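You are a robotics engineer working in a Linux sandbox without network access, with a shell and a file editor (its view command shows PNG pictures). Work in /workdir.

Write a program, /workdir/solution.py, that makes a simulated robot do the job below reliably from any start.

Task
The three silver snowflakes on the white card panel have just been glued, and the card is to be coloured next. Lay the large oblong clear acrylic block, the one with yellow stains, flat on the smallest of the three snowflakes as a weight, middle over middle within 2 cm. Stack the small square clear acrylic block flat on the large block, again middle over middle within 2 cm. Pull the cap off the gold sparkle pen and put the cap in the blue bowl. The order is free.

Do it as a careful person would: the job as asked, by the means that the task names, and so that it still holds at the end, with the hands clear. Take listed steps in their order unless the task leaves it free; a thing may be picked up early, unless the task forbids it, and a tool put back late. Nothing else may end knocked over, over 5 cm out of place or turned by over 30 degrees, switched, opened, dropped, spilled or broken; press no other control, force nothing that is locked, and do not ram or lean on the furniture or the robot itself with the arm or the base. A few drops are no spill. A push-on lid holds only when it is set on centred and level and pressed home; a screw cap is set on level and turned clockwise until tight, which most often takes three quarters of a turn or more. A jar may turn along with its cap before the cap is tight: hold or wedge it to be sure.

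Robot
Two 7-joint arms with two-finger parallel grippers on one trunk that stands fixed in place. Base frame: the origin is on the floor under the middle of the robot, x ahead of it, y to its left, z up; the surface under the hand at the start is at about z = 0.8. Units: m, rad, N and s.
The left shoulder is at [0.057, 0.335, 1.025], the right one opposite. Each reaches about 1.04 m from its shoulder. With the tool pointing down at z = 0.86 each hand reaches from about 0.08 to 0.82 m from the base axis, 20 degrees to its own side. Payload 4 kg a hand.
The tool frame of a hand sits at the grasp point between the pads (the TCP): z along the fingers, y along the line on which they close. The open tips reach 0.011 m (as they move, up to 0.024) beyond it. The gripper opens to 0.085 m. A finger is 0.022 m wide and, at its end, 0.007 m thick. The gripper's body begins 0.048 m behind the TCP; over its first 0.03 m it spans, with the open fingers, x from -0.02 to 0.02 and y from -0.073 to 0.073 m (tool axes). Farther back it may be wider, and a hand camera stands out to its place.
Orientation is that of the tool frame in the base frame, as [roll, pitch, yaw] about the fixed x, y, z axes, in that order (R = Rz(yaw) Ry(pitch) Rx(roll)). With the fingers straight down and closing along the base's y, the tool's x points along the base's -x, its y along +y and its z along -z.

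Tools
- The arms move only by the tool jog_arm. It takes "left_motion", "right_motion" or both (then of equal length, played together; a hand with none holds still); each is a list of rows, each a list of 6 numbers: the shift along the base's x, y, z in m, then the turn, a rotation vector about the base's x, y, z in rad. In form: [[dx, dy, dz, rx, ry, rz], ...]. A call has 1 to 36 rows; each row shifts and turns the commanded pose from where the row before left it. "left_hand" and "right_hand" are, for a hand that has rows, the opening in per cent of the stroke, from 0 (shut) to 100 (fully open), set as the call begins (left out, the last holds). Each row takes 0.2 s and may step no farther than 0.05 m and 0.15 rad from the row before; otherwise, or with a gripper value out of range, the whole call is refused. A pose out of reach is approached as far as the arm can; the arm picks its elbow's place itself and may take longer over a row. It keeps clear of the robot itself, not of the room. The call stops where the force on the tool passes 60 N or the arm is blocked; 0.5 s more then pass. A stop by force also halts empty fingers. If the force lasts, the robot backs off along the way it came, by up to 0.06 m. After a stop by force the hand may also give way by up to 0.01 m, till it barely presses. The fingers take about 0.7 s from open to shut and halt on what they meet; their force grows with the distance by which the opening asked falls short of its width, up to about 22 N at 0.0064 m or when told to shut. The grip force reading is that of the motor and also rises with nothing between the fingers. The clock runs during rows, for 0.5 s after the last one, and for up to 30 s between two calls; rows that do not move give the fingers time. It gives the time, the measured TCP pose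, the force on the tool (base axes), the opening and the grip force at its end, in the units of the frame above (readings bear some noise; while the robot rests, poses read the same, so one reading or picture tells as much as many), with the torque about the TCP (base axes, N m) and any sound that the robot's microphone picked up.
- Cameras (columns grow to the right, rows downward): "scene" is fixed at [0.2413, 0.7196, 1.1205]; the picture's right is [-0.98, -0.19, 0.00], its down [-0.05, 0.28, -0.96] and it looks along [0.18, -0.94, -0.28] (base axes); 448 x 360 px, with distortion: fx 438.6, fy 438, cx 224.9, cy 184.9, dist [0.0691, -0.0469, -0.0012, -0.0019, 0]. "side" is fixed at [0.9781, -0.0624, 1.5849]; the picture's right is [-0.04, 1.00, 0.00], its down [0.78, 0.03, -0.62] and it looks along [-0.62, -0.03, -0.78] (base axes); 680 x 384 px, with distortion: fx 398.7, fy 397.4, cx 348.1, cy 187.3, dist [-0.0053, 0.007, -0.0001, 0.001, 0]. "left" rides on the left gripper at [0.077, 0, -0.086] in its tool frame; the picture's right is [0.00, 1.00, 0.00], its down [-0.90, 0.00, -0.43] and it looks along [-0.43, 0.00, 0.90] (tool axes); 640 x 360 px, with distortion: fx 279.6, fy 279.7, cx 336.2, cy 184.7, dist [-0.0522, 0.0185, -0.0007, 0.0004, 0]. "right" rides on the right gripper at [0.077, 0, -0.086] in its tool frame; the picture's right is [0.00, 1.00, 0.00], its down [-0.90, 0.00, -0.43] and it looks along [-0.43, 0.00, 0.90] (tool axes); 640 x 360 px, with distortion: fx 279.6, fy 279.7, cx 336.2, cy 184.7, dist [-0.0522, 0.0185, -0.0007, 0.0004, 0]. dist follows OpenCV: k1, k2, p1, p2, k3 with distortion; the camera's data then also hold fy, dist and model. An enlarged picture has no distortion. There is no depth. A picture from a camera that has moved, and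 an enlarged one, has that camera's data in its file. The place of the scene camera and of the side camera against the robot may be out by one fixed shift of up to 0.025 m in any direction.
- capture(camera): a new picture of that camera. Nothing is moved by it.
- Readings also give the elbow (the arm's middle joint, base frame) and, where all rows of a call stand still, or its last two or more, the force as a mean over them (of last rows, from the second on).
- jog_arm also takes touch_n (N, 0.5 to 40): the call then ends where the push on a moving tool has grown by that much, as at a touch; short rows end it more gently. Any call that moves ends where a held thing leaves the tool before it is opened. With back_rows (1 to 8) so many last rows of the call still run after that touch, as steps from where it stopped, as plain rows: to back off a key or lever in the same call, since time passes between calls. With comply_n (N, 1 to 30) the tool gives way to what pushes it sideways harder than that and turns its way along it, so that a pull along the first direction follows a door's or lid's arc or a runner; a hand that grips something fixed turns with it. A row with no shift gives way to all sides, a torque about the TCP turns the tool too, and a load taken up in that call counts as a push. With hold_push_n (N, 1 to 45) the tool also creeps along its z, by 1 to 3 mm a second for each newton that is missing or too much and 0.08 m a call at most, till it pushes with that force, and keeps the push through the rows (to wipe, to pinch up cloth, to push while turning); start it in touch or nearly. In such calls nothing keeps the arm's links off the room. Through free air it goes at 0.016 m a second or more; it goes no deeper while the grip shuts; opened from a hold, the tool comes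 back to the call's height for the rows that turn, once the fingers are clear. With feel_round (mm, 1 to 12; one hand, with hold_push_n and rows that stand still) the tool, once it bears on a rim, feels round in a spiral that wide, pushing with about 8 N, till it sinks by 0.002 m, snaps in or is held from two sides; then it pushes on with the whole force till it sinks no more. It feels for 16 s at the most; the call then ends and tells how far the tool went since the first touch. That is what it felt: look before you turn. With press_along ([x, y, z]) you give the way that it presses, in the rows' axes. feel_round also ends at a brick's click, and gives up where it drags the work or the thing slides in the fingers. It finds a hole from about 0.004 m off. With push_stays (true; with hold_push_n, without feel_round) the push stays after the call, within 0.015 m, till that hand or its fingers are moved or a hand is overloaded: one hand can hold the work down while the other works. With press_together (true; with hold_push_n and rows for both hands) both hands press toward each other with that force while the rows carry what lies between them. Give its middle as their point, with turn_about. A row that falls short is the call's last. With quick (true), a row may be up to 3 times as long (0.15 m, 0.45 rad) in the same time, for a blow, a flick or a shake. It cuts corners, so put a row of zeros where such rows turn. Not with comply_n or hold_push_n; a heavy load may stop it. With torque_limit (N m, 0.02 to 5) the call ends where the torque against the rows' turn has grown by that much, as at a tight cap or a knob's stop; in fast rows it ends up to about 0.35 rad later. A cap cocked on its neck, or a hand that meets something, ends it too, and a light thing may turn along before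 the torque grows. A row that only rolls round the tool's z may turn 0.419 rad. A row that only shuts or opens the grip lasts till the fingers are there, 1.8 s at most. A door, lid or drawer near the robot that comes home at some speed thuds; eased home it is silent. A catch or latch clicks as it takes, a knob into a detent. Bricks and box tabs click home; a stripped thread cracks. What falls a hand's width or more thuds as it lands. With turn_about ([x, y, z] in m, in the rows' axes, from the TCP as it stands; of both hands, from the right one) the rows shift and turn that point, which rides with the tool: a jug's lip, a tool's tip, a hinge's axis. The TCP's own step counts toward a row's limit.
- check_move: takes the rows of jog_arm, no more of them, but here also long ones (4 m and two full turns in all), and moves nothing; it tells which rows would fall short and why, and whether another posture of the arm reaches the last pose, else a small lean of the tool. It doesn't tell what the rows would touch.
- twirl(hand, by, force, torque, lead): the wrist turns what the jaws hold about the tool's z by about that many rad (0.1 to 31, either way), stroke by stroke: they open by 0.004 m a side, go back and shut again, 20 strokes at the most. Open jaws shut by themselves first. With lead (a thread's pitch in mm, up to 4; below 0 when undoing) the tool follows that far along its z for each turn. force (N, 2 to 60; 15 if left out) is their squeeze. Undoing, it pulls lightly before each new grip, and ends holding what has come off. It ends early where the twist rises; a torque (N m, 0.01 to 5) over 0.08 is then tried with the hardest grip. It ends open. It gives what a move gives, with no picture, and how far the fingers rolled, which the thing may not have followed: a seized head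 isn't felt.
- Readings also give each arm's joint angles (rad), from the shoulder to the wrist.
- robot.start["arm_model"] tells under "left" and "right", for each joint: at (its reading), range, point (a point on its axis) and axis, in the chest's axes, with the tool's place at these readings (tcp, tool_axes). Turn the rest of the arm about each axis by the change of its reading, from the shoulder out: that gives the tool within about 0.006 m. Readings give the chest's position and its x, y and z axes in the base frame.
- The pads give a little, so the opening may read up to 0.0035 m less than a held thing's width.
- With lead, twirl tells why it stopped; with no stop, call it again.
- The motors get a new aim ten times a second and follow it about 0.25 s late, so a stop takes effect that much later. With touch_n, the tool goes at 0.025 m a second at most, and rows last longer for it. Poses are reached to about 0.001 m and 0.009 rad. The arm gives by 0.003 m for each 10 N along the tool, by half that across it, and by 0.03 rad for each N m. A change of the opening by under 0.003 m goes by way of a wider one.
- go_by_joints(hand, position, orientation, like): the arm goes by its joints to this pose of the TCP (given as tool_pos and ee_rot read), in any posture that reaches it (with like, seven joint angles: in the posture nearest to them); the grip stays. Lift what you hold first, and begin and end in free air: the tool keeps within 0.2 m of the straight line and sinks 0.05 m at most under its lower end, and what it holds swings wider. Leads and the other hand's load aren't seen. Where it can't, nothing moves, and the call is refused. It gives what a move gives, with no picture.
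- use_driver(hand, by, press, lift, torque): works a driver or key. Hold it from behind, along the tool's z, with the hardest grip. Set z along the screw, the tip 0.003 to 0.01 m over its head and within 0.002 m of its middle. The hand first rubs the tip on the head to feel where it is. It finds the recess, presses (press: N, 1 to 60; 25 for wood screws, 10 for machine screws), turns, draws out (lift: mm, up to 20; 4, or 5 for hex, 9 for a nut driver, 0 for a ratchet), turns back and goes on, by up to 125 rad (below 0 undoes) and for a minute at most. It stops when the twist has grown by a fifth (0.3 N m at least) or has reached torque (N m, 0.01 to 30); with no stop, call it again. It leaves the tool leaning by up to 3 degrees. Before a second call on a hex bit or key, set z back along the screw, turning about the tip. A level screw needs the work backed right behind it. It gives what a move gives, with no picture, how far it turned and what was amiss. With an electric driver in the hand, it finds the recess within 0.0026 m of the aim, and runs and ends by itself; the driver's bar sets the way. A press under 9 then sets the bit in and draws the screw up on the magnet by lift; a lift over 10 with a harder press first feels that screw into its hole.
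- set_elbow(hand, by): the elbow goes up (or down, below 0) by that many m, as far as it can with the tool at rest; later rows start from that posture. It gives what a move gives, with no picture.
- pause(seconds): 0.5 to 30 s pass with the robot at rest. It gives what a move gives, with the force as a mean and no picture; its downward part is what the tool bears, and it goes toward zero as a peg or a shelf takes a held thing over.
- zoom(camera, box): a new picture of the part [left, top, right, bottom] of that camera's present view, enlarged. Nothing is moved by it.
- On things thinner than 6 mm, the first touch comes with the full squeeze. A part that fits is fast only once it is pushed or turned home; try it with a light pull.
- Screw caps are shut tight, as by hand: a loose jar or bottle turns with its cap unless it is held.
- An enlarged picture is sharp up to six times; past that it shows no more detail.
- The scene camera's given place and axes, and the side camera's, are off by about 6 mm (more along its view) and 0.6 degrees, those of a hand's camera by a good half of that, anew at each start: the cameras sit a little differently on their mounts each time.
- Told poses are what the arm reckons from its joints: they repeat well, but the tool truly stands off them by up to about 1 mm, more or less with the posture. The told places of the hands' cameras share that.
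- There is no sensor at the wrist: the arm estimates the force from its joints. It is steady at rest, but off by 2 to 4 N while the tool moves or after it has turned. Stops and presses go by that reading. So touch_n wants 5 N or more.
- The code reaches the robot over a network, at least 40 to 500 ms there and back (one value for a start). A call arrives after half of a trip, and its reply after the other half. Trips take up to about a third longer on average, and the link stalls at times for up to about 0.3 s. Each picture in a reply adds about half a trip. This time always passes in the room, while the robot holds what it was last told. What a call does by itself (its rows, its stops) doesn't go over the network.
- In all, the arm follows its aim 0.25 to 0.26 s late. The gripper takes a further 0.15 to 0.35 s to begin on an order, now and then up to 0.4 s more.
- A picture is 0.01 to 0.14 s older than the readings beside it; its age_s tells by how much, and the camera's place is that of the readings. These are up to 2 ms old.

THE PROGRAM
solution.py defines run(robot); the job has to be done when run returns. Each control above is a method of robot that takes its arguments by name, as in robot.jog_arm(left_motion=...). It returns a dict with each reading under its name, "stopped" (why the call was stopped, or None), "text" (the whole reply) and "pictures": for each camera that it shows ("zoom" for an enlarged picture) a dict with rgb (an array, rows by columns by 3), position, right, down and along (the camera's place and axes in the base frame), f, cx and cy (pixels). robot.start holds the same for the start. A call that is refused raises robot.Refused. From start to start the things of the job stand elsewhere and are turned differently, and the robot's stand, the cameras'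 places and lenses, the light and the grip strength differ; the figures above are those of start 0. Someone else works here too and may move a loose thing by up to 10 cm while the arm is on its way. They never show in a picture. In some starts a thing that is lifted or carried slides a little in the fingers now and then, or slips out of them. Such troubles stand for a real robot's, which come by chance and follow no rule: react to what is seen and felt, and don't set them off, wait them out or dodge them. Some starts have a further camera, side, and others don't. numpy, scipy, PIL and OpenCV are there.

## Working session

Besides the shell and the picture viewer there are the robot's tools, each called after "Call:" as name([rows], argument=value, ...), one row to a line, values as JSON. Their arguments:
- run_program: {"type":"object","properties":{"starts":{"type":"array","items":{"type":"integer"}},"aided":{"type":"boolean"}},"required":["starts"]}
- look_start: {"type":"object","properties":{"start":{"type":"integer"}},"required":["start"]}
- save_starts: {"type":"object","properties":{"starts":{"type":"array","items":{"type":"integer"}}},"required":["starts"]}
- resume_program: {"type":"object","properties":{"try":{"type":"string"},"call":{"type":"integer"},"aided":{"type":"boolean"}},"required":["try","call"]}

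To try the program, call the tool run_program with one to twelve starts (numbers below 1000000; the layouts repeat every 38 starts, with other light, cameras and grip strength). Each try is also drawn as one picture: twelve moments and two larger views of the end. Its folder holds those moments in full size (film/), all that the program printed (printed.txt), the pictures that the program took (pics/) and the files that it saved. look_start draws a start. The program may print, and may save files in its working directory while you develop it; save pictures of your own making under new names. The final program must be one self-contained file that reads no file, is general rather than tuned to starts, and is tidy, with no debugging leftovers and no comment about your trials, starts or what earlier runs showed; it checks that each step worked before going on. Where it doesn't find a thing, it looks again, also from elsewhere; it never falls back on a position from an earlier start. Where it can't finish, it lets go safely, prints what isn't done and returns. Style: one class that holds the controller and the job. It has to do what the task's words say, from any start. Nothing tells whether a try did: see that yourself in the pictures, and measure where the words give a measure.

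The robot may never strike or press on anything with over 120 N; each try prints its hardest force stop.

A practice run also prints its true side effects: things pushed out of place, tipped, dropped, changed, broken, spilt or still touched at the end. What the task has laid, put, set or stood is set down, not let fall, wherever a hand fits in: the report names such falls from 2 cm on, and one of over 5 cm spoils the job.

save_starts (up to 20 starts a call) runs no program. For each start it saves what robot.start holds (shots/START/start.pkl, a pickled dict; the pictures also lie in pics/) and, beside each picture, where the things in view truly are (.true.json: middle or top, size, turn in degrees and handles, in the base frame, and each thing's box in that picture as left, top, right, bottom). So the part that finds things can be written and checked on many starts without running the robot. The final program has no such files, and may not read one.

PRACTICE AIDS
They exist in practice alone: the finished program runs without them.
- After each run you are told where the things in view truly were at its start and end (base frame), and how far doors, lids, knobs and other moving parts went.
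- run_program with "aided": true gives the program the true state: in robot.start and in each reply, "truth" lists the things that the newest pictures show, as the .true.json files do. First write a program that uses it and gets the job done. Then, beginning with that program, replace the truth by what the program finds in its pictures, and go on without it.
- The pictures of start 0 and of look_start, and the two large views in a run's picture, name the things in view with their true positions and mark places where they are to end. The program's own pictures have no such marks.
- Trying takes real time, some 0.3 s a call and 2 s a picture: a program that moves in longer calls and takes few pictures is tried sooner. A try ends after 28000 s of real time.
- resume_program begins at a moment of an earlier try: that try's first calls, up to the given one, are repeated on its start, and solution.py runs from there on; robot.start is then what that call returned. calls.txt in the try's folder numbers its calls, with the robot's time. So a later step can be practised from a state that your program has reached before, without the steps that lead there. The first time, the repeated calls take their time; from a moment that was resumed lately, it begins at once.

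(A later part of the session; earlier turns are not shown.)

Create /workdir/final.py:
```python
"""Weights the smallest snowflake with two acrylic blocks and puts the gold pen's cap in the blue bowl.

Everything is found with the hand cameras, by matching shapes in top views of the table. A hand's
attitude is an azimuth (the way its fingers point and its camera stands out) and a lean from the vertical.
"""
import itertools
from collections import namedtuple
from functools import partial

import cv2
import numpy as np
from scipy.spatial.transform import Rotation

SIDE = {"left": 1, "right": -1}
OTHER = {"left": "right", "right": "left"}
SHOULDER = np.array([0.057, 0.335, 1.025])
UPPER_ARM, FOREARM, HAND = 0.4208, 0.3143, 0.3095
STROKE = 0.085
LEAN = np.radians(28)  # the hand camera then looks straight down
PEN_LEAN = np.radians(33)  # leaves room between two hands that face each other
PAD_AHEAD = 0.0035  # from the TCP to the part of the leaning pads that grips a flat thing
ROOM = 0.016  # how much wider than a thing the fingers open round it
TOUCH = 6
MOUNT_SHIFTS = np.stack(np.meshgrid(*[np.linspace(-0.0105, 0.0105, 29)] * 3), -1).reshape(-1, 3)
ENLARGED = [208, 100, 464, 244]

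TABLE = 0.8
HOVER = 0.95
CARRY = 0.047  # just over the bowl's rim, so that a thing that slips does not fall far
PARK = (0.38, 0.45, 1.06)
VIEWPOINTS = [("left", 0.56, 0.22, 1.04), ("left", 0.34, 0.22, 1.06),
              ("right", 0.58, -0.1, 1.04), ("right", 0.34, -0.06, 1.06), ("right", 0.36, -0.42, 1.06)]

SIZE = {"large": (0.084, 0.064, 0.012), "small": (0.048, 0.048, 0.010),
        "pen": (0.080, 0.011, 0.011), "cap": (0.040, 0.011, 0.011)}
SEAT = {"flake": TABLE + 0.004, "large": TABLE + 0.016, "bowl": TABLE + 0.0075}
BARREL_GRIP, CAP_GRIP, PULL = -0.033, 0.076, 0.06  # along the pen, from the middle of its barrel
CLOSE_ENOUGH = {"large": 0.011, "small": 0.011, "cap": 0.04}
SURE = {"large": 0.55, "small": 0.62, "pen": 0.6, "cap": 0.65, "bowl": 0.5, "flake": 0.55}
LIKELY = 0.75  # the share of a sure score that makes a match worth a closer look
SURE_OUTLINE = 0.67
ATTEMPTS = 8

Thing = namedtuple("Thing", "xy yaw score floor view", defaults=(0.0, TABLE, None))
Area = namedtuple("Area", "centre radius holes", defaults=((),))
Grasp = namedtuple("Grasp", "hand azimuth final_azimuth")


def unit(angle):
    return np.array([np.cos(angle), np.sin(angle)])


def wrap(angle, middle=0.0, period=2 * np.pi):
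    return (angle - middle + period / 2) % period - period / 2 + middle


def gap(one, other):
    return np.linalg.norm(one.xy - other.xy)


def degrees(first, last, step):
    return np.radians(np.arange(first, last + step / 2, step))


def attitude(azimuth, lean):
    return Rotation.from_euler("ZY", [azimuth, -lean]).as_matrix() @ np.diag([1.0, -1.0, -1.0])


def tip_length(opening):
    """How far the finger tips reach beyond the TCP; they advance on an arc as they close."""
    return np.sqrt(0.05715 ** 2 - (opening / 2 - 0.0049) ** 2) - 0.0324


class Job:
    def __init__(self, robot):
        self.robot = robot
        self.state = robot.start
        self.lean = dict.fromkeys(SIDE, LEAN)
        self.backdrop = dict.fromkeys(SIDE, 0)
        self.mount_shift = dict.fromkeys(SIDE, np.zeros(3))
        self.places = {}
        self.doubted = {}
        self.overview = []
        self.surveys = 0
        self.pattern = None

    # ---- The arms

    def position(self, hand):
        return np.array(self.state[hand + "_tool_pos"])

    def axes(self, hand):
        return Rotation.from_euler("xyz", self.state[hand + "_ee_rot"]).as_matrix()

    def azimuth(self, hand):
        axes = self.axes(hand)
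        return np.arctan2(axes[0, 1], -axes[1, 1])

    def opening(self, hand):
        return self.state[hand + "_opening"]

    def holds(self, hand, name):
        return abs(self.opening(hand) - SIZE[name][1]) < 0.005

    def tip_drop(self, hand, opening):
        """How far the lowest corner of the fingers lies under the TCP."""
        return tip_length(opening) * np.cos(self.lean[hand]) + 0.011 * np.sin(self.lean[hand])

    def grip_height(self, hand, name, floor=TABLE):
        return floor + 0.002 + self.tip_drop(hand, SIZE[name][1])

    @staticmethod
    def posture(hand, position, azimuth, lean=LEAN):
        """The joint angles that reach a pose with the elbow straight up."""
        side, axes = SIDE[hand], attitude(azimuth, lean)
        wrist = position - HAND * axes[:, 2] - SHOULDER * [1, side, 1]
        reach, heading = np.linalg.norm(wrist), np.arctan2(wrist[1], wrist[0])
        bend = np.arccos(np.clip((reach ** 2 - UPPER_ARM ** 2 - FOREARM ** 2) / (2 * UPPER_ARM * FOREARM), -1, 1))
        pitch = np.arccos(wrist[2] / reach) - np.arctan2(FOREARM * np.sin(bend), UPPER_ARM + FOREARM * np.cos(bend))
        tool = Rotation.from_euler("ZY", [heading, pitch + bend]).as_matrix().T @ axes
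        roll, flex, twist = np.arctan2(tool[1, 2], tool[0, 2]), np.arccos(tool[2, 2]), np.arctan2(tool[2, 1], -tool[2, 0])
        return np.array([-side * heading, pitch, 0.0, bend, side * roll, flex, wrap(side * twist + np.pi)])

    def strain(self, hand, xy, z, azimuth):
        """Small for an easy pose, over 1 near a joint's end or a singular posture."""
        _, _, _, bend, roll, flex, twist = self.posture(hand, np.r_[xy, z], azimuth)
        return ((bend - 1.45) / 0.85) ** 6 + (roll / 1.8) ** 4 + ((flex - 1.05) / 0.8) ** 6 + (twist / 2.4) ** 6 + (twist / 4) ** 2

    def jog(self, hand, xy=None, z=None, azimuth=None, opening=None, step=0.04, **guard):
        """Moves a hand in a straight line and tells whether it got there."""
        start = self.position(hand)
        goal = np.r_[start[:2] if xy is None else xy, start[2] if z is None else z]
        axes = attitude(self.azimuth(hand) if azimuth is None else azimuth, self.lean[hand])
        turn = Rotation.from_matrix(axes @ self.axes(hand).T).as_rotvec()
        rows = min(36, int(max(np.linalg.norm(goal - start) / step, np.linalg.norm(turn) / 0.1)) + 1)
        order = {hand + "_motion": [(np.r_[goal - start, turn] / rows).tolist()] * rows}
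        if opening is not None:
            order[hand + "_hand"] = 100 * opening / STROKE
        self.state = self.robot.jog_arm(**order, **guard)
        return not self.state["stopped"] and np.linalg.norm(self.position(hand) - goal) < 0.005

    def grip(self, hand, opening):
        self.state = self.robot.jog_arm(**{hand + "_motion": [[0.0] * 6] * 4, hand + "_hand": 100 * max(opening, 0) / STROKE})

    def rise(self, hand):
        """Takes an empty hand straight up, clear of everything on the table, and opens it there."""
        if self.position(hand)[2] < TABLE + 0.08:
            self.jog(hand, z=TABLE + 0.09, step=0.012)
        if self.position(hand)[2] < HOVER - 0.02 or self.opening(hand) < STROKE - 0.002:
            self.jog(hand, z=HOVER, opening=STROKE, step=0.015)

    def travel(self, hand, xy, z, azimuth, lean=LEAN):
        """Takes an empty hand to a pose high over the table, in an easy posture."""
        self.rise(hand)
        self.lean[hand] = lean
        goal = np.r_[xy, z]
        try:
            self.state = self.robot.go_by_joints(
                hand=hand, position=goal.tolist(), like=self.posture(hand, goal, azimuth, lean).tolist(),
                orientation=Rotation.from_matrix(attitude(azimuth, lean)).as_euler("xyz").tolist())
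        except self.robot.Refused:
            self.jog(hand, xy, z, azimuth)

    def park(self, hand):
        goal = np.array(PARK) * [1, SIDE[hand], 1]
        if np.linalg.norm(self.position(hand) - goal) > 0.02:
            self.travel(hand, goal[:2], goal[2], 0.0)

    # ---- Pictures

    def look(self, hand, enlarged=False):
        """A picture with the camera's corrected place and the layers lightness, yellowness, redness and seen."""
        if enlarged:
            view = dict(self.robot.zoom(camera=hand, box=ENLARGED)["pictures"]["zoom"])
        else:
            view = dict(self.robot.capture(camera=hand)["pictures"][hand])
            if self.opening(hand) > STROKE - 0.0003:
                self.calibrate(hand, view)
        view["position"] = view["position"] + self.axes(hand) @ self.mount_shift[hand]
        red, green, blue = np.log(view["rgb"].astype(np.float32) + 6).transpose(2, 0, 1)
        view["layers"] = np.dstack([(red + green + blue) / 3, (red + green) / 2 - blue, red - green, self.past_fingers(hand, view)])
        return view

    @staticmethod
    def project(view, points):
        offset = points - view["position"]
        depth = np.maximum(offset @ view["along"], 1e-3)
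        x, y = (np.clip(offset @ view[axis] / depth, -2, 2) for axis in ("right", "down"))
        k1, k2, p1, p2, k3 = view.get("dist", np.zeros(5))
        r = x * x + y * y
        gain = 1 + r * (k1 + r * (k2 + r * k3))
        u = view["f"] * (x * gain + 2 * p1 * x * y + p2 * (r + 2 * x * x)) + view["cx"]
        v = view.get("fy", view["f"]) * (y * gain + p1 * (r + 2 * y * y) + 2 * p2 * x * y) + view["cy"]
        return u.astype(np.float32), v.astype(np.float32)

    def calibrate(self, hand, view):
        """Finds how far the camera sits off its told place, from the outline of the open fingers."""
        self.backdrop[hand] = np.maximum(self.backdrop[hand], view["rgb"].mean(2, dtype=np.float32))
        light = cv2.GaussianBlur(np.log(self.backdrop[hand] + 8), (0, 0), 0.7)
        tip, half = tip_length(STROKE), STROKE / 2
        corners = np.array([[0.011, half + 0.006, tip], [0.011, half, tip], [-0.011, half, tip], [-0.011, half, tip - 0.025]])
        rim = np.concatenate([np.linspace(a, b, 10)[1:-1] for a, b in zip(corners, corners[1:])])
        outward = np.repeat([[1, 0, 1], [0, -1, 1], [-1, -1, 0]], 8, axis=0) * 0.00056
        samples = []
        for points in (rim + outward, rim - outward):
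            points = np.r_[points, points * [1, -1, 1]] - MOUNT_SHIFTS[:, None]
            samples.append(cv2.remap(light, *self.project(view, points @ self.axes(hand).T + self.position(hand)), cv2.INTER_LINEAR))
        contrast = np.tanh(samples[0] - samples[1]).mean(1) - (np.linalg.norm(MOUNT_SHIFTS, axis=1) / 0.04) ** 2
        self.mount_shift[hand] = MOUNT_SHIFTS[contrast.argmax()]

    def past_fingers(self, hand, view):
        """1 where the picture shows the room, 0 where it shows the hand's own fingers."""
        tip, half = tip_length(self.opening(hand)), self.opening(hand) / 2
        finger = [(tip, half, half + 0.007, 0.011), (tip - 0.02, half, half + 0.016, 0.011), (tip - 0.038, half, half + 0.024, 0.012)]
        link = [(tip - 0.04, half, half + 0.026, 0.014), (-0.052, half / 2 + 0.004, 0.073, 0.018)]
        free = np.ones(view["rgb"].shape[:2], np.uint8)
        for part, side in itertools.product((finger, link), (1, -1)):
            points = np.array([(s * x, side * y, z) for z, inner, outer, x in part for y in (inner, outer) for s in (1, -1)])
            pixels = np.stack(self.project(view, points @ self.axes(hand).T + self.position(hand)), -1)
            cv2.fillConvexPoly(free, cv2.convexHull(pixels.round().astype(np.int32)), 0)
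        return cv2.erode(free, np.ones((7, 7), np.uint8)).astype(np.float32)

    def top_view(self, view, centre, z, half, pitch, yaw=0.0):
        """The layers redrawn on a level square whose rows advance along yaw, and the place of each cell."""
        steps = np.arange(-round(half / pitch), round(half / pitch) + 1) * pitch
        xy = centre + steps[:, None, None] * unit(yaw) + steps[None, :, None] * unit(yaw + np.pi / 2)
        u, v = self.project(view, np.dstack([xy, np.full(xy.shape[:2], z)]))
        blur = max(0.4, 0.4 * pitch * view["f"] / (view["position"][2] - z))
        if view.get("blur") != blur:
            view["blur"], view["soft"] = blur, cv2.GaussianBlur(view["layers"], (0, 0), blur)
        top = cv2.remap(view["soft"], u, v, cv2.INTER_LINEAR, borderMode=cv2.BORDER_REPLICATE)
        rows, columns = view["rgb"].shape[:2]
        top[..., 3] = (top[..., 3] > 0.9) & (u > 0) & (u < columns - 1) & (v > 0) & (v < rows - 1)
        return top, xy

    @staticmethod
    def mean_over(image, pitch, along, across):
        return cv2.blur(image, [max(1, round(extent / pitch)) | 1 for extent in (across, along)])

    @staticmethod
    def read_at(image, pitch, along, across=0.0):
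        return np.roll(image, (-round(along / pitch), -round(across / pitch)), (0, 1))

    def sweep(self, view, rate, area, z, margin, pitch, yaws):
        """The place and yaw within an area that a rating of top views likes best."""
        best = Thing(area.centre, 0.0)
        for yaw in yaws:
            top, xy = self.top_view(view, area.centre, z, area.radius + margin, pitch, yaw)
            score = rate(top, pitch) * (np.linalg.norm(xy - area.centre, axis=2) <= area.radius)
            for centre, radius in area.holes:
                score *= np.linalg.norm(xy - centre, axis=2) > radius
            cell = np.unravel_index(score.argmax(), score.shape)
            if score[cell] > best.score:
                best = Thing(xy[cell], yaw, float(score[cell]))
        return best

    # ---- The things

    def rate_block(self, name, top, pitch):
        """A clear block dims what is under it without tinting it; the large one is stained, the small one plain."""
        length, width, _ = SIZE[name]
        total = 0
        for turned, (near, span) in enumerate(((length / 2, width / 2), (width / 2, length / 2))):
            strip = self.mean_over(cv2.transpose(top) if turned else top, pitch, 0.006, span - 0.002)
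            ahead, behind = (self.read_at(strip, pitch, s * 0.005) for s in (1, -1))
            step = ahead[..., :3] - behind[..., :3]
            edge = np.tanh(step[..., 0] / 0.16) * np.exp(-np.square(np.square(step / np.float32([0.75, 0.25, 0.12]))).sum(2))
            seen = np.minimum(ahead[..., 3], behind[..., 3]) > 0.9
            for s in (1, -1):
                mark = np.where(seen, np.maximum(s * edge, 0), 0.2)
                side = sum(self.read_at(mark, pitch, s * (near + 0.001), k * (span / 2 - 0.001)) for k in (1, -1)) / 8
                total = total + (side.T if turned else side)
        light, yellow, _, seen = cv2.split(top)
        around = cv2.medianBlur(np.clip(yellow * 80 + 100, 0, 255).astype(np.uint8), round(0.03 / pitch) | 1)
        stain = np.clip((yellow - (around - np.float32(100)) / 80 - 0.15) / 0.25, 0, 1) * seen
        stained = np.minimum(self.mean_over(stain, pitch, 0.032, 0.024) / 0.12, 1)
        if name == "large":
            return total * (1 + stained) / 2
        grain = np.minimum(np.abs(light - self.mean_over(light, pitch, 0.012, 0.012)), 0.15) * seen
        return total * (1 - stained / 2) * np.exp(-(self.mean_over(grain, pitch, 0.032, 0.032) / 0.075) ** 4)

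    def rate_outline(self, name, top, pitch):
        """The four top edges of a block show as thin lines, light or dark."""
        length, width = (extent / 2 - 0.0008 for extent in SIZE[name][:2])
        total = 0
        for turned, (near, span) in enumerate(((length, width), (width, length))):
            piece = span / 2 - 0.001
            strip = self.mean_over(cv2.transpose(top) if turned else top, pitch, 0, piece)
            light = strip[..., 0]
            bend = np.abs(2 * light - self.read_at(light, pitch, 0.001) - self.read_at(light, pitch, -0.001))
            line, band = (self.mean_over(bend, pitch, extent, 0) for extent in (0.0024, 0.004))
            beside = np.minimum(self.read_at(band, pitch, 0.004), self.read_at(band, pitch, -0.004))
            mark = np.tanh(np.abs(line) / 0.04) * np.clip((line - beside) / (line + 0.004), 0, 1)
            mark = np.where(self.mean_over(strip[..., 3], pitch, 0.004, 0) > 0.9, mark, 0.15)
            for s in (1, -1):
                side = sum(self.read_at(mark, pitch, s * near, k * piece) for k in (-1.5, -0.5, 0.5, 1.5)) / 4
                total = total + np.sqrt(side.T if turned else side) / 4
        return total ** 2

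    def find_block(self, name, view, area, floor):
        length, width, height = SIZE[name]
        yaws = degrees(7.5, 90 if length == width else 180, 7.5)
        rough = self.sweep(view, partial(self.rate_block, name), area, floor + height / 2, 0.06, 0.002, yaws)
        fine = self.sweep(view, partial(self.rate_outline, name), Area(rough.xy, 0.012), floor + height,
                          0.05, 0.0005, rough.yaw + degrees(-9, 9, 1.5))
        return fine._replace(score=rough.score ** 0.7 * fine.score ** 0.3)

    def trace_block(self, name, hand, floors):
        """Finds a block on patterned ground or on the other block by its outline alone, near where it was left."""
        view, guess = self.look(hand, enlarged=True), self.places[name]

        def rate(top, pitch):
            rows, columns = np.indices(top.shape[:2]) - len(top) // 2
            return self.rate_outline(name, top, pitch) + 0.1 * np.exp(-(np.hypot(rows, columns) * pitch / 0.008) ** 2)

        yaws = guess.yaw + degrees(-12, 12, 1.5)
        traces = [self.sweep(view, rate, Area(guess.xy, 0.04), floor + SIZE[name][2], 0.05, 0.0005, yaws)._replace(floor=floor, view=view)
                  for floor in floors]
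        best = max(traces, key=lambda thing: thing.score)
        return best if best.score > SURE_OUTLINE else None

    def against_flanks(self, top, pitch, length):
        """How much yellower and how much darker a strip as wide as the pen is than the ground on both sides."""
        core, flank = (self.mean_over(top, pitch, length, width) for width in (0.008, 0.006))
        one, other = (self.read_at(flank, pitch, 0, s * 0.011) for s in (1, -1))
        seen = np.minimum(core[..., 3], np.minimum(one[..., 3], other[..., 3])) > 0.9
        yellower = core[..., 1] - np.maximum(one[..., 1], other[..., 1])
        darker = (one[..., 0] + other[..., 0]) / 2 - core[..., 0]
        return np.maximum(yellower, 0) * seen, np.maximum(darker, 0) * seen

    def rate_pen(self, top, pitch):
        """A gold barrel between two black bands."""
        yellower, darker = self.against_flanks(top, pitch, 0.011)
        barrel = self.mean_over(np.tanh(yellower / 0.4), pitch, 0.07, 0)
        bands = sum(self.read_at(np.tanh(darker / 0.8), pitch, s * 0.0465) for s in (1, -1)) / 2
        return np.sqrt(np.maximum(barrel * bands, 0))

    def gold_at(self, view, xy, yaw, along):
        top, _ = self.top_view(view, xy + unit(yaw) * along, TABLE + 0.0055, 0.02, 0.0005, yaw)
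        yellower, darker = self.against_flanks(top, 0.0005, 0.01)
        return (yellower + darker / 2)[len(top) // 2, len(top) // 2]

    def find_pen(self, view, area, floor):
        """The middle of the barrel, with the yaw toward the writing end."""
        z = floor + SIZE["pen"][2] / 2
        rough = self.sweep(view, self.rate_pen, area, z, 0.06, 0.002, degrees(6, 180, 6))
        pen = self.sweep(view, self.rate_pen, Area(rough.xy, 0.006), z, 0.06, 0.0005, rough.yaw + degrees(-5, 5, 1))
        return pen._replace(yaw=max((pen.yaw, pen.yaw + np.pi), key=lambda yaw: self.gold_at(view, pen.xy, yaw, 0.063)))

    def rate_cap(self, top, pitch):
        """A gold strip of the cap's length."""
        gold = np.tanh(self.against_flanks(top, pitch, 0.0125)[0] / 0.4)
        core = self.mean_over(top[..., 1], pitch, 0.008, 0.008)
        pieces = [self.read_at(gold, pitch, k * 0.0125) for k in (-1, 0, 1)]
        ends = [self.read_at(core, pitch, s * 0.0145) - self.read_at(core, pitch, s * 0.0255) for s in (1, -1)]
        return np.prod(pieces + [np.tanh(np.maximum(end, 0) / 0.4) for end in ends], axis=0) ** 0.2

    def find_cap(self, view, area, floor):
        """The loose cap; the pen and the large block's stain are as gold, so they are left out."""
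        holes = list(area.holes)
        if "pen" in self.places:
            pen = self.places["pen"]
            holes += [(pen.xy + unit(pen.yaw) * along, 0.009) for along in np.arange(-0.04, 0.085, 0.01)]
        if "large" in self.places:
            holes.append((self.places["large"].xy, 0.025))
        z = floor + SIZE["cap"][2] / 2
        rough = self.sweep(view, self.rate_cap, area._replace(holes=holes), z, 0.035, 0.002, degrees(10, 180, 10))
        return self.sweep(view, self.rate_cap, Area(rough.xy, 0.005), z, 0.035, 0.0005, rough.yaw + degrees(-10, 10, 2))

    def rate_bowl(self, top, pitch):
        """A circle of the rim's size that is less red inside than outside."""
        soft = cv2.GaussianBlur(top, (0, 0), 0.002 / pitch)
        total = count = 0
        for angle in degrees(11.25, 360, 11.25):
            inner, outer = (self.read_at(soft, pitch, *(unit(angle) * radius)) for radius in (0.0505, 0.0575))
            seen = np.minimum(inner[..., 3], outer[..., 3]) > 0.9
            total = total + seen * np.tanh((outer[..., 2] - inner[..., 2]) / 0.3)
            count = count + seen
        return total / np.maximum(count, 22)

    def find_bowl(self, view, area, floor):
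        return self.sweep(view, self.rate_bowl, area, floor + 0.04, 0.065, 0.0015, [0.0])

    @staticmethod
    def lace(top, pitch):
        """How much of each spot is covered by thin strokes darker than the paper round them."""
        light = cv2.GaussianBlur(top[..., 0], (0, 0), 0.0008 / pitch)
        brush = cv2.getStructuringElement(cv2.MORPH_ELLIPSE, (round(0.013 / pitch) | 1,) * 2)
        paper = cv2.morphologyEx(cv2.medianBlur(light, round(0.005 / pitch) | 1), cv2.MORPH_CLOSE, brush)
        return cv2.GaussianBlur(np.clip((paper - light - 0.08) / 0.15, 0, 1) * top[..., 3], (0, 0), 0.0015 / pitch)

    def find_flake(self, view, area, floor):
        """The smallest of three lacy discs side by side; once the card is known, by its whole pattern."""
        if self.pattern is not None:
            return self.sweep(view, self.rate_pattern, area, SEAT["flake"], 0.11, 0.002, degrees(-45, 45, 3))
        top, xy = self.top_view(view, area.centre, SEAT["flake"], area.radius + 0.12, 0.001)
        lace = self.lace(top, 0.001)
        best = Thing(area.centre, 0.0)
        for trio in itertools.product(*(self.lacy_discs(lace, xy, radius) for radius in (17, 24, 33))):
            score = np.cbrt(trio[0][0] * trio[1][0] * trio[2][0])
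            if score > best.score and all(0 < np.linalg.norm(a[1] - b[1]) - a[2] - b[2] < 0.06 for a, b in itertools.combinations(trio, 2)):
                best = Thing(trio[0][1], 0.0, float(score))
        return best

    @staticmethod
    def lacy_discs(lace, xy, radius):
        """Score, place and radius of the best discs that are lacy all round and have a bare border; cells are 1 mm."""
        rows, columns = np.mgrid[-radius - 7:radius + 8, -radius - 7:radius + 8]
        out, sector = np.hypot(rows, columns), ((np.arctan2(rows, columns) / np.pi + 1) * 3).astype(int) % 6

        def mean(mask):
            return cv2.filter2D(lace, -1, (mask / mask.sum()).astype(np.float32))

        fill = np.mean([np.sqrt(np.clip(mean((out < radius) & (out > radius / 3) & (sector == k)), 0, 0.5)) for k in range(6)], 0) ** 2
        score = (fill - mean((out > radius + 1) & (out < radius + 6))) / (fill + 0.1)
        peaks = zip(*np.nonzero((score == cv2.dilate(score, np.ones((9, 9)))) & (score > 0.1)))
        return sorted(((score[cell], xy[cell], radius / 1000) for cell in peaks), key=lambda disc: -disc[0])[:20]

    def learn_pattern(self, flake):
        """Keeps the look of the card round the smallest snowflake, which the blocks are going to hide."""
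        top, xy = self.top_view(flake.view, flake.xy, SEAT["flake"], 0.106, 0.002)
        mask = top[..., 3] * (np.linalg.norm(xy - flake.xy, axis=2) < 0.106)
        lace = self.lace(top, 0.002)
        self.pattern = ((lace - lace[mask > 0].mean()) * mask, mask)

    def rate_pattern(self, top, pitch):
        """The correlation with the card's pattern over as much of it as is seen."""
        pattern, mask = self.pattern
        lace, seen = self.lace(top, pitch), top[..., 3].copy()
        over = partial(cv2.filter2D, ddepth=-1, borderType=cv2.BORDER_CONSTANT)
        count = np.maximum(over(seen, kernel=mask), 1)
        lace_sum, pattern_sum = over(lace * seen, kernel=mask), over(seen, kernel=pattern)
        lace_spread = over(lace ** 2 * seen, kernel=mask) - lace_sum ** 2 / count
        pattern_spread = over(seen, kernel=pattern ** 2) - pattern_sum ** 2 / count
        least = 0.4 * np.sum(pattern ** 2)
        shared = over(lace * seen, kernel=pattern) - lace_sum * pattern_sum / count
        return shared / np.sqrt(np.maximum(lace_spread, least) * np.maximum(pattern_spread, least))

    def find(self, name, view, area, floor=TABLE):
        finders = {"flake": self.find_flake, "bowl": self.find_bowl, "pen": self.find_pen, "cap": self.find_cap}
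        return finders.get(name, partial(self.find_block, name))(view, area, floor)._replace(floor=floor, view=view)

    # ---- Searching

    def survey(self):
        """Takes pictures of the whole table, from other viewpoints each time."""
        shift = unit(2.4 * self.surveys - 2.4) * [0.04, 0.08] * (self.surveys > 0)
        self.surveys += 1
        self.overview = []
        for hand, x, y, z in VIEWPOINTS:
            self.park(OTHER[hand])
            self.travel(hand, shift + [x, y], z, 0.0)
            self.overview.append(self.look(hand))

    def locate(self, name):
        """Where a thing was last seen, or else its best match in a survey of the table."""
        for _ in range(3):
            if name in self.places:
                break
            if not self.overview:
                self.survey()
            holes = [(self.doubted.pop(name), 0.03)] if name in self.doubted else []
            matches = [self.find(name, view, Area(view["position"][:2], 0.34, holes)) for view in self.overview]
            best = max(matches, key=lambda thing: thing.score)
            if best.score > LIKELY * SURE[name]:
                self.places[name] = best
            else:
                self.overview = []
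        if name not in self.places:
            raise LookupError(name)
        return self.places[name]

    def inspect(self, name, hand, azimuth, lean=LEAN):
        """Looks closely at where a thing was last seen. Gives it if it is still there, else notes the change."""
        guess = self.places[name]
        self.park(OTHER[hand])
        self.travel(hand, guess.xy - 0.04 * unit(azimuth), HOVER, azimuth, lean)
        seen = self.find(name, self.look(hand), Area(guess.xy, 0.13), min(guess.floor, SEAT["flake"]))
        if seen.score < SURE[name]:
            seen = self.trace_block(name, hand, (TABLE + 0.002, SEAT["large"])) if name in ("large", "small") else None
        if seen is None:
            self.doubted[name] = self.places.pop(name).xy
            self.overview = []
            return None
        self.places[name] = seen
        return seen if gap(seen, guess) < 0.025 else None

    def lies_on(self, name, target):
        """Looks whether a thing is on or in its target, and so brings the target's place up to date."""
        for _ in range(ATTEMPTS):
            xy = self.locate(target).xy
            hand, azimuth = min(itertools.product(SIDE, degrees(-165, 180, 15)), key=lambda stance: (
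                self.strain(stance[0], xy - 0.04 * unit(stance[1]), HOVER, stance[1])
                + np.linalg.norm(self.position(stance[0])[:2] - xy)))
            base = self.inspect(target, hand, azimuth)
            if base:
                break
        else:
            raise LookupError(target)
        if target == "flake" and self.pattern is None:
            self.learn_pattern(base)
        if name not in self.places or gap(self.places[name], base) > 0.12:
            return False
        if name == "small":
            seen = self.trace_block(name, hand, (SEAT[target],)) if gap(self.places[name], base) < 0.06 else None
        else:
            seen = self.find(name, base.view, Area(base.xy, 0.045), SEAT[target])
        if seen is None or seen.score < SURE[name]:
            return False
        self.places[name] = seen
        return gap(seen, base) < CLOSE_ENOUGH[name]

    # ---- Picking and placing

    def clutter(self, name, azimuth):
        """How uneven the picture is where the fingers would come down beside a thing."""
        thing = self.places[name]
        half = SIZE[name][1] / 2
        top, xy = self.top_view(thing.view, thing.xy, thing.floor + 0.006, half + 0.026, 0.001, azimuth)
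        along, across = (np.abs((xy - thing.xy) @ unit(azimuth + turn)) for turn in (0, np.pi / 2))
        ground = top[(along < 0.022) & (across > half + 0.007) & (top[..., 3] > 0)][:, :3]
        return np.maximum(np.abs(ground - np.median(ground, 0)).sum(1) - 0.2, 0).mean() if len(ground) else 0.0

    def choose_grasp(self, name, target, failed):
        """The hand and the azimuths at both ends that make the easiest and roomiest way for a thing."""
        thing, goal = self.places[name], self.places[target].xy
        options = []
        for azimuth in thing.yaw + degrees(0, 270, 90 if name == "small" else 180)[:4 if name == "small" else 2]:
            crowding = 10 * self.clutter(name, azimuth)
            for hand, turn in itertools.product(SIDE, degrees(-150, 150, 15)):
                way = [(thing.xy + (goal - thing.xy) * k, TABLE + 0.07, azimuth + turn * k) for k in (0, 0.25, 0.5, 0.75, 1)]
                way += [(thing.xy, HOVER, azimuth), (goal, HOVER, azimuth + turn), (goal - 0.09 * unit(azimuth + turn), TABLE + 0.07, azimuth + turn)]
                blame = sum(1 + (old.hand == hand and np.cos(old.azimuth - azimuth) > 0) for old in failed if abs(np.cos(old.azimuth - azimuth)) > 0.9)
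                cost = max(self.strain(hand, *pose) for pose in way) + 0.1 * abs(turn) + crowding + blame
                options.append((cost, Grasp(hand, azimuth, azimuth + turn)))
        return min(options)[1]

    def within_reach(self, name, target, grasp):
        """Asks the robot whether the whole way from over the thing to its target can be gone."""
        hand, low = grasp.hand, self.grip_height(grasp.hand, name)
        start, goal = self.places[name].xy, self.places[target].xy
        way = [self.position(hand), [*start, low], [*start, low + CARRY],
               [*(goal - 0.09 * unit(grasp.final_azimuth)), low + CARRY], [*goal, low + CARRY], [*goal, low]]
        turns = np.outer([0, 0, grasp.final_azimuth - grasp.azimuth, 0, 0], [0, 0, 1])
        reply = self.robot.check_move(**{hand + "_motion": np.hstack([np.diff(way, axis=0), turns]).tolist()})
        return "fall short" not in reply["text"]

    def line_up(self, name, hand, azimuth, along=0.0):
        """Brings the fingers over a thing and looks once more that it lies still there."""
        thing = self.places[name]
        azimuth = wrap(thing.yaw, azimuth, np.pi / 2 if name == "small" else np.pi)
        aim = thing.xy + (along - PAD_AHEAD) * unit(azimuth)
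        self.jog(hand, aim, self.grip_height(hand, name) + 0.065, azimuth, opening=SIZE[name][1] + ROOM)
        if thing.floor > TABLE:
            return True
        seen = self.find(name, self.look(hand), Area(thing.xy, 0.03))
        return seen.score > LIKELY * SURE[name] and gap(seen, thing) < 0.006

    def close_on(self, name, hand, floor=TABLE):
        """Lowers the open fingers round a thing, stopping at any touch, and grips it if they got deep enough."""
        width, height = SIZE[name][1:]
        xy = self.position(hand)[:2]
        if not self.jog(hand, xy, self.grip_height(hand, name), step=0.004, touch_n=TOUCH):
            touched = self.position(hand)[2] - self.tip_drop(hand, self.opening(hand))
            if touched > floor + height - 0.005:
                return False
            self.jog(hand, xy, self.grip_height(hand, name, max(touched, TABLE)))
        self.grip(hand, width - 0.012)
        return self.holds(hand, name)

    def let_go(self, name, hand):
        self.grip(hand, SIZE[name][1] + ROOM)
        self.rise(hand)

    def pick(self, name, target):
        """Lifts a thing to the carrying height and gives the grasp that holds it."""
        failed = []
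        for _ in range(ATTEMPTS):
            self.locate(name)
            grasp = self.choose_grasp(name, target, failed)
            hand = grasp.hand
            if not self.inspect(name, hand, grasp.azimuth):
                continue
            if not (self.within_reach(name, target, grasp) and self.line_up(name, hand, grasp.azimuth)
                    and self.close_on(name, hand, self.places[name].floor)):
                failed.append(grasp)
            else:
                self.jog(hand, z=self.grip_height(hand, name) + CARRY, step=0.012)
                if self.holds(hand, name):
                    return grasp
            self.let_go(name, hand)
        return None

    def carry(self, name, target, grasp):
        """Brings a held thing over its target, stopping short to see that the target lies still."""
        hand, ahead = grasp.hand, unit(grasp.final_azimuth)
        for extra in (0, -0.025, 0.05, 0, -0.05):
            known = self.places[target]
            self.jog(hand, known.xy - (SIZE[name][0] / 2 + 0.05 + extra) * ahead, azimuth=grasp.final_azimuth, step=0.02)
            if not self.holds(hand, name):
                return False
            seen = self.find(target, self.look(hand), Area(known.xy, 0.13), known.floor)
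            if seen.score > SURE[target]:
                if gap(seen, known) < 0.009:
                    break
                self.places[target] = seen
        return self.jog(hand, self.places[target].xy - PAD_AHEAD * ahead, step=0.02) and self.holds(hand, name)

    def lower(self, name, hand, floor):
        """Lowers a held thing until it rests, and tells whether that was at the floor's height."""
        xy, seat = self.position(hand)[:2], self.grip_height(hand, name, floor)
        if not self.jog(hand, xy, seat + 0.013, step=0.004, touch_n=TOUCH):
            return False
        self.jog(hand, xy, seat - 0.012, step=0.001, touch_n=TOUCH)
        return True

    def place(self, name, target, grasp):
        hand = grasp.hand
        for _ in range(3):
            self.jog(hand, z=self.grip_height(hand, name) + CARRY, step=0.012) if self.position(hand)[2] < self.grip_height(hand, name) + CARRY - 0.003 else None
            if self.carry(name, target, grasp) and self.lower(name, hand, SEAT[target]) or not self.holds(hand, name):
                break
        else:
            self.lower(name, hand, TABLE)
        azimuth = self.azimuth(hand)
        self.places[name] = self.places[name]._replace(xy=self.position(hand)[:2] + PAD_AHEAD * unit(azimuth), yaw=azimuth)
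        self.let_go(name, hand)

    def put(self, name, target):
        """Puts a thing on or in its target until a look shows it there."""
        for _ in range(ATTEMPTS):
            if self.lies_on(name, target):
                return True
            grasp = self.pick(name, target)
            if grasp is None:
                return False
            self.place(name, target, grasp)
        return self.lies_on(name, target)

    # ---- The pen

    def pull_cap(self, holder):
        """With the barrel held on the table, the other hand draws the cap off along it and leaves it lying."""
        puller, azimuth = OTHER[holder], self.azimuth(holder)
        ahead, low = unit(azimuth), self.position(holder)[2]
        grip = self.position(holder)[:2] + (CAP_GRIP - BARREL_GRIP + 2 * PAD_AHEAD) * ahead
        self.travel(puller, grip + 0.15 * ahead, HOVER, azimuth + np.pi, PEN_LEAN)
        self.jog(puller, grip + 0.06 * ahead, low + 0.06, opening=SIZE["cap"][1] + ROOM)
        if self.jog(puller, grip, low + 0.03) and self.close_on("cap", puller):
            self.jog(puller, grip + PULL * ahead, step=0.004)
            self.places["cap"] = Thing(self.position(puller)[:2] - 2 * PAD_AHEAD * ahead, azimuth, view=self.places["pen"].view)
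        self.grip(puller, SIZE["cap"][1] + ROOM)
        self.jog(puller, z=low + 0.04, step=0.012)
        self.jog(puller, grip + 0.15 * ahead, HOVER, opening=STROKE)
        self.park(puller)

    def uncap(self):
        """Pulls the cap off until a look shows the pen's tip bare."""
        for _ in range(ATTEMPTS):
            yaw = self.locate("pen").yaw
            holder = "right" if np.sin(yaw) > 0 else "left"
            pen = self.inspect("pen", holder, yaw, PEN_LEAN)
            if not pen or np.cos(pen.yaw - yaw) < 0.9:
                continue
            if self.gold_at(pen.view, pen.xy, pen.yaw, 0.085) < 0.2:
                return True
            if self.line_up("pen", holder, yaw, BARREL_GRIP) and self.close_on("pen", holder):
                self.pull_cap(holder)
            self.let_go("pen", holder)
        return False

    # ---- The job

    def free_hands(self):
        """Sets down whatever a hand still holds and takes both hands away."""
        for hand in SIDE:
            if self.state[hand + "_gripper_force"] > 5:
                self.jog(hand, z=TABLE + self.tip_drop(hand, self.opening(hand)), step=0.002, touch_n=TOUCH)
                self.grip(hand, min(STROKE, self.opening(hand) + ROOM))
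            self.rise(hand)
        for hand in SIDE:
            self.park(hand)

    def attempt(self, step):
        try:
            return step()
        except (LookupError, self.robot.Refused) as trouble:
            print(f"Broke off a step: {trouble!r}")
            self.free_hands()
            return False

    def run(self):
        blocks = {"large block on the smallest snowflake": partial(self.put, "large", "flake"),
                  "small block on the large block": partial(self.put, "small", "large")}
        pen = {"cap off the gold pen": self.uncap, "cap in the blue bowl": partial(self.put, "cap", "bowl")}
        done = {}
        for steps in (blocks, pen, blocks):
            ready = True
            for label, step in steps.items():
                done[label] = ready = ready and self.attempt(step)
        self.free_hands()
        missing = [label for label, good in done.items() if not good]
        print("Not done: " + "; ".join(missing) if missing else "Done.")


def run(robot):
    Job(robot).run()
```

```text
New file created successfully at /workdir/final.py
```

```bash
cd /workdir; cat > dev_tail.py <<'E'


# ---- DEV
import pickle, time
np.set_printoptions(precision=4, suppress=True, linewidth=200)
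NAMES={'large':'large acrylic block','small':'small acrylic block','cap':'gold pen cap','pen':'gold sparkle pen','bowl':'blue sorting bowl','flake':'small silver snowflake'}
class Spy:
    def __init__(s, robot, log):
        s.r=robot; s.start=robot.start; s.Refused=robot.Refused; s.truth={}; s.log=log; s.note(robot.start); s.n=0
    def note(s, rep):
        for t in rep.get('truth') or []:
            o=s.truth.get(t['name'])
            if o and 'centre' in t and np.linalg.norm(np.array(o['centre'])-t['centre'])>.003: s.log('      truth',t['name'],o['centre'],o['yaw'],'->',t['centre'],t['yaw'],t.get('tilt'))
            s.truth[t['name']]=t
    def __getattr__(s, k):
        def call(**kw):
            s.n+=1
            try: rep=getattr(s.r,k)(**kw)
            except s.Refused as e:
                s.log('  !! REFUSED',k,e); raise
            s.note(rep)
            if k in('jog_arm','go_by_joints'):
                h=kw.get('hand') or ('left' if 'left_motion' in kw else 'right')
                extra={a:b for a,b in rep.items() if not (a.startswith(('left_','right_','chest','truth','text','pict','stopped','time')) or 'allow' in a)}
                s.log(f"  {s.n} t{rep['time_s']} {k[:3]} {h}",rep[h+'_tool_pos'],'F',rep[h+'_contact_force'],'w',rep[h+'_opening'],rep[h+'_gripper_force'],'q',np.round(rep[h+'_joint angles'],1).tolist(),(rep['stopped'] or '')[:90],extra or '')
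                if k=='go_by_joints' and np.abs(np.array(rep[h+'_joint angles'])-kw['like']).max()>.5: s.log('  !! posture',np.round(kw['like'],1))
            if k=='check_move' and 'every row is in reach' not in rep['text']: s.log('  !! check',rep['text'][:400])
            return rep
        return call
class Dev(Job):
    def __init__(s, robot):
        s.f=open('log.txt','w'); s.k=0
        super().__init__(Spy(robot, s.log))
    def log(s,*a): print(*a,file=s.f,flush=True)
    def look(s, hand, enlarged=False):
        v=super().look(hand, enlarged); v['k']=s.k; v['truth']=dict(s.robot.truth)
        pickle.dump(dict({a:b for a,b in v.items() if a!='layers'},free=v['layers'][...,3]>0,hand=hand,state={a:b for a,b in s.state.items() if a not in('pictures','truth','arm_model')}),open(f'view_{s.k:03d}.pkl','wb')); s.k+=1
        return v
    def err(s,name,r):
        t=r.view['truth'].get(NAMES[name])
        if not t: return ''
        c=np.array(t['centre'][:2])
        if name=='pen': c=c-.017*unit(r.yaw)
        return 'err %s'%np.round((r.xy-c)*1000,1)
    def find(s,name,view,area,floor=TABLE):
        t=time.time(); r=super().find(name,view,area,floor)
        s.log(f"FIND {name} v{view['k']} r{area.radius} score {r.score:.2f}",r.xy,round(np.degrees(r.yaw)),s.err(name,r),f'{time.time()-t:.1f}s'); return r
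    def trace_block(s,name,hand,floors):
        r=super().trace_block(name,hand,floors)
        s.log(f"TRACE {name} v{s.k-1}",r and f'score {r.score:.2f} {r.xy} {r.floor} {s.err(name,r)}'); return r
    def gold_at(s,view,xy,yaw,along):
        r=super().gold_at(view,xy,yaw,along)
        if along>.08: s.log('GOLD %.2f'%r)
        return r
    def clutter(s,name,az):
        r=super().clutter(name,az); s.log('  clutter',name,round(np.degrees(az)),round(r,3)); return r
    def choose_grasp(s,name,target,failed):
        r=super().choose_grasp(name,target,failed); s.log('GRASP',name,r.hand,np.degrees(r[1:]).round(),'failed',len(failed)); return r
    def lies_on(s,name,target):
        r=super().lies_on(name,target); s.log('LIES',name,target,r); return r
    def survey(s):
        s.log('SURVEY'); super().survey(); s.log('mount',s.mount_shift)
def run(robot):
    j=Dev(robot); j.run(); print('calls',j.robot.n,'views',j.k,'surveys',j.surveys,'t',j.state['time_s'])
E
cat final.py dev_tail.py > solution.py; python3 -c "import solution"
```

```text
(no output)
```

Call:
run_program(starts=[0], aided=true)

```text
start 0: the program ran to its end; ended at 389 s after 154 calls; force stops 0; side effects: none; picture: runs/007_start0/film.png
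truly, at the start (base frame, m): large acrylic block middle [0.323, -0.145, 0.806], turned -90.0 degrees; small silver snowflake middle [0.719, -0.017, 0.804], turned -67.0 degrees; small acrylic block middle [0.417, 0.218, 0.805], turned -76.0 degrees; gold sparkle pen middle [0.456, -0.116, 0.806], turned -90.0 degrees; blue sorting bowl middle [0.477, -0.366, 0.821], turned -38.0 degrees; gold pen cap middle [0.456, -0.06, 0.806], turned -90.0 degrees; fine-tip glue bottle middle [0.456, 0.3, 0.812], turned -90.0 degrees; glue nozzle middle [0.495, 0.3, 0.812], turned -90.0 degrees; teal sparkle pen middle [0.577, -0.415, 0.806], turned 92.0 degrees; silver sparkle pen middle [0.614, -0.418, 0.806], turned 95.0 degrees; medium silver snowflake middle [0.677, -0.048, 0.804], turned -88.0 degrees; wax picker middle [0.685, -0.397, 0.804], turned -3.0 degrees; teal pen cap middle [0.579, -0.47, 0.806], turned 92.0 degrees; large silver snowflake middle [0.734, -0.084, 0.804], turned -33.0 degrees; white card panel middle [0.718, -0.055, 0.804], turned -129.0 degrees; grid paper pad middle [0.724, -0.061, 0.802], turned -90.0 degrees
truly, at the end (base frame, m): large acrylic block middle [0.72, -0.016, 0.81], turned -61.0 degrees; small silver snowflake middle [0.719, -0.017, 0.804], turned -67.0 degrees; small acrylic block middle [0.721, -0.015, 0.821], turned -91.0 degrees; gold sparkle pen middle [0.456, -0.116, 0.806], turned -90.0 degrees; blue sorting bowl middle [0.477, -0.366, 0.821], turned -38.0 degrees; gold pen cap middle [0.478, -0.362, 0.813], turned -49.0 degrees; fine-tip glue bottle middle [0.456, 0.3, 0.812], turned -90.0 degrees; glue nozzle middle [0.495, 0.3, 0.812], turned -90.0 degrees; teal pen cap middle [0.579, -0.47, 0.806], turned 92.0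 degrees; teal sparkle pen middle [0.577, -0.415, 0.806], turned 92.0 degrees; art brush middle [0.565, 0.57, 0.805], turned -88.0 degrees; silver sparkle pen middle [0.614, -0.418, 0.806], turned 95.0 degrees; silver pen cap middle [0.619, -0.474, 0.806], turned 95.0 degrees; medium snowflake die middle [0.595, -0.575, 0.8], turned -90.0 degrees; white background card middle [0.62, 0.35, 0.8], turned -94.0 degrees; red stopper pin middle [0.648, -0.295, 0.802], turned -165.0 degrees
truly, parts that move: die press crank turns from 0 (shut) to 1440 (open) degrees: 0 at the start, 0 to 0 on the way, 0 at the end
Done.
calls 154 views 47 surveys 4 t 388.9
```

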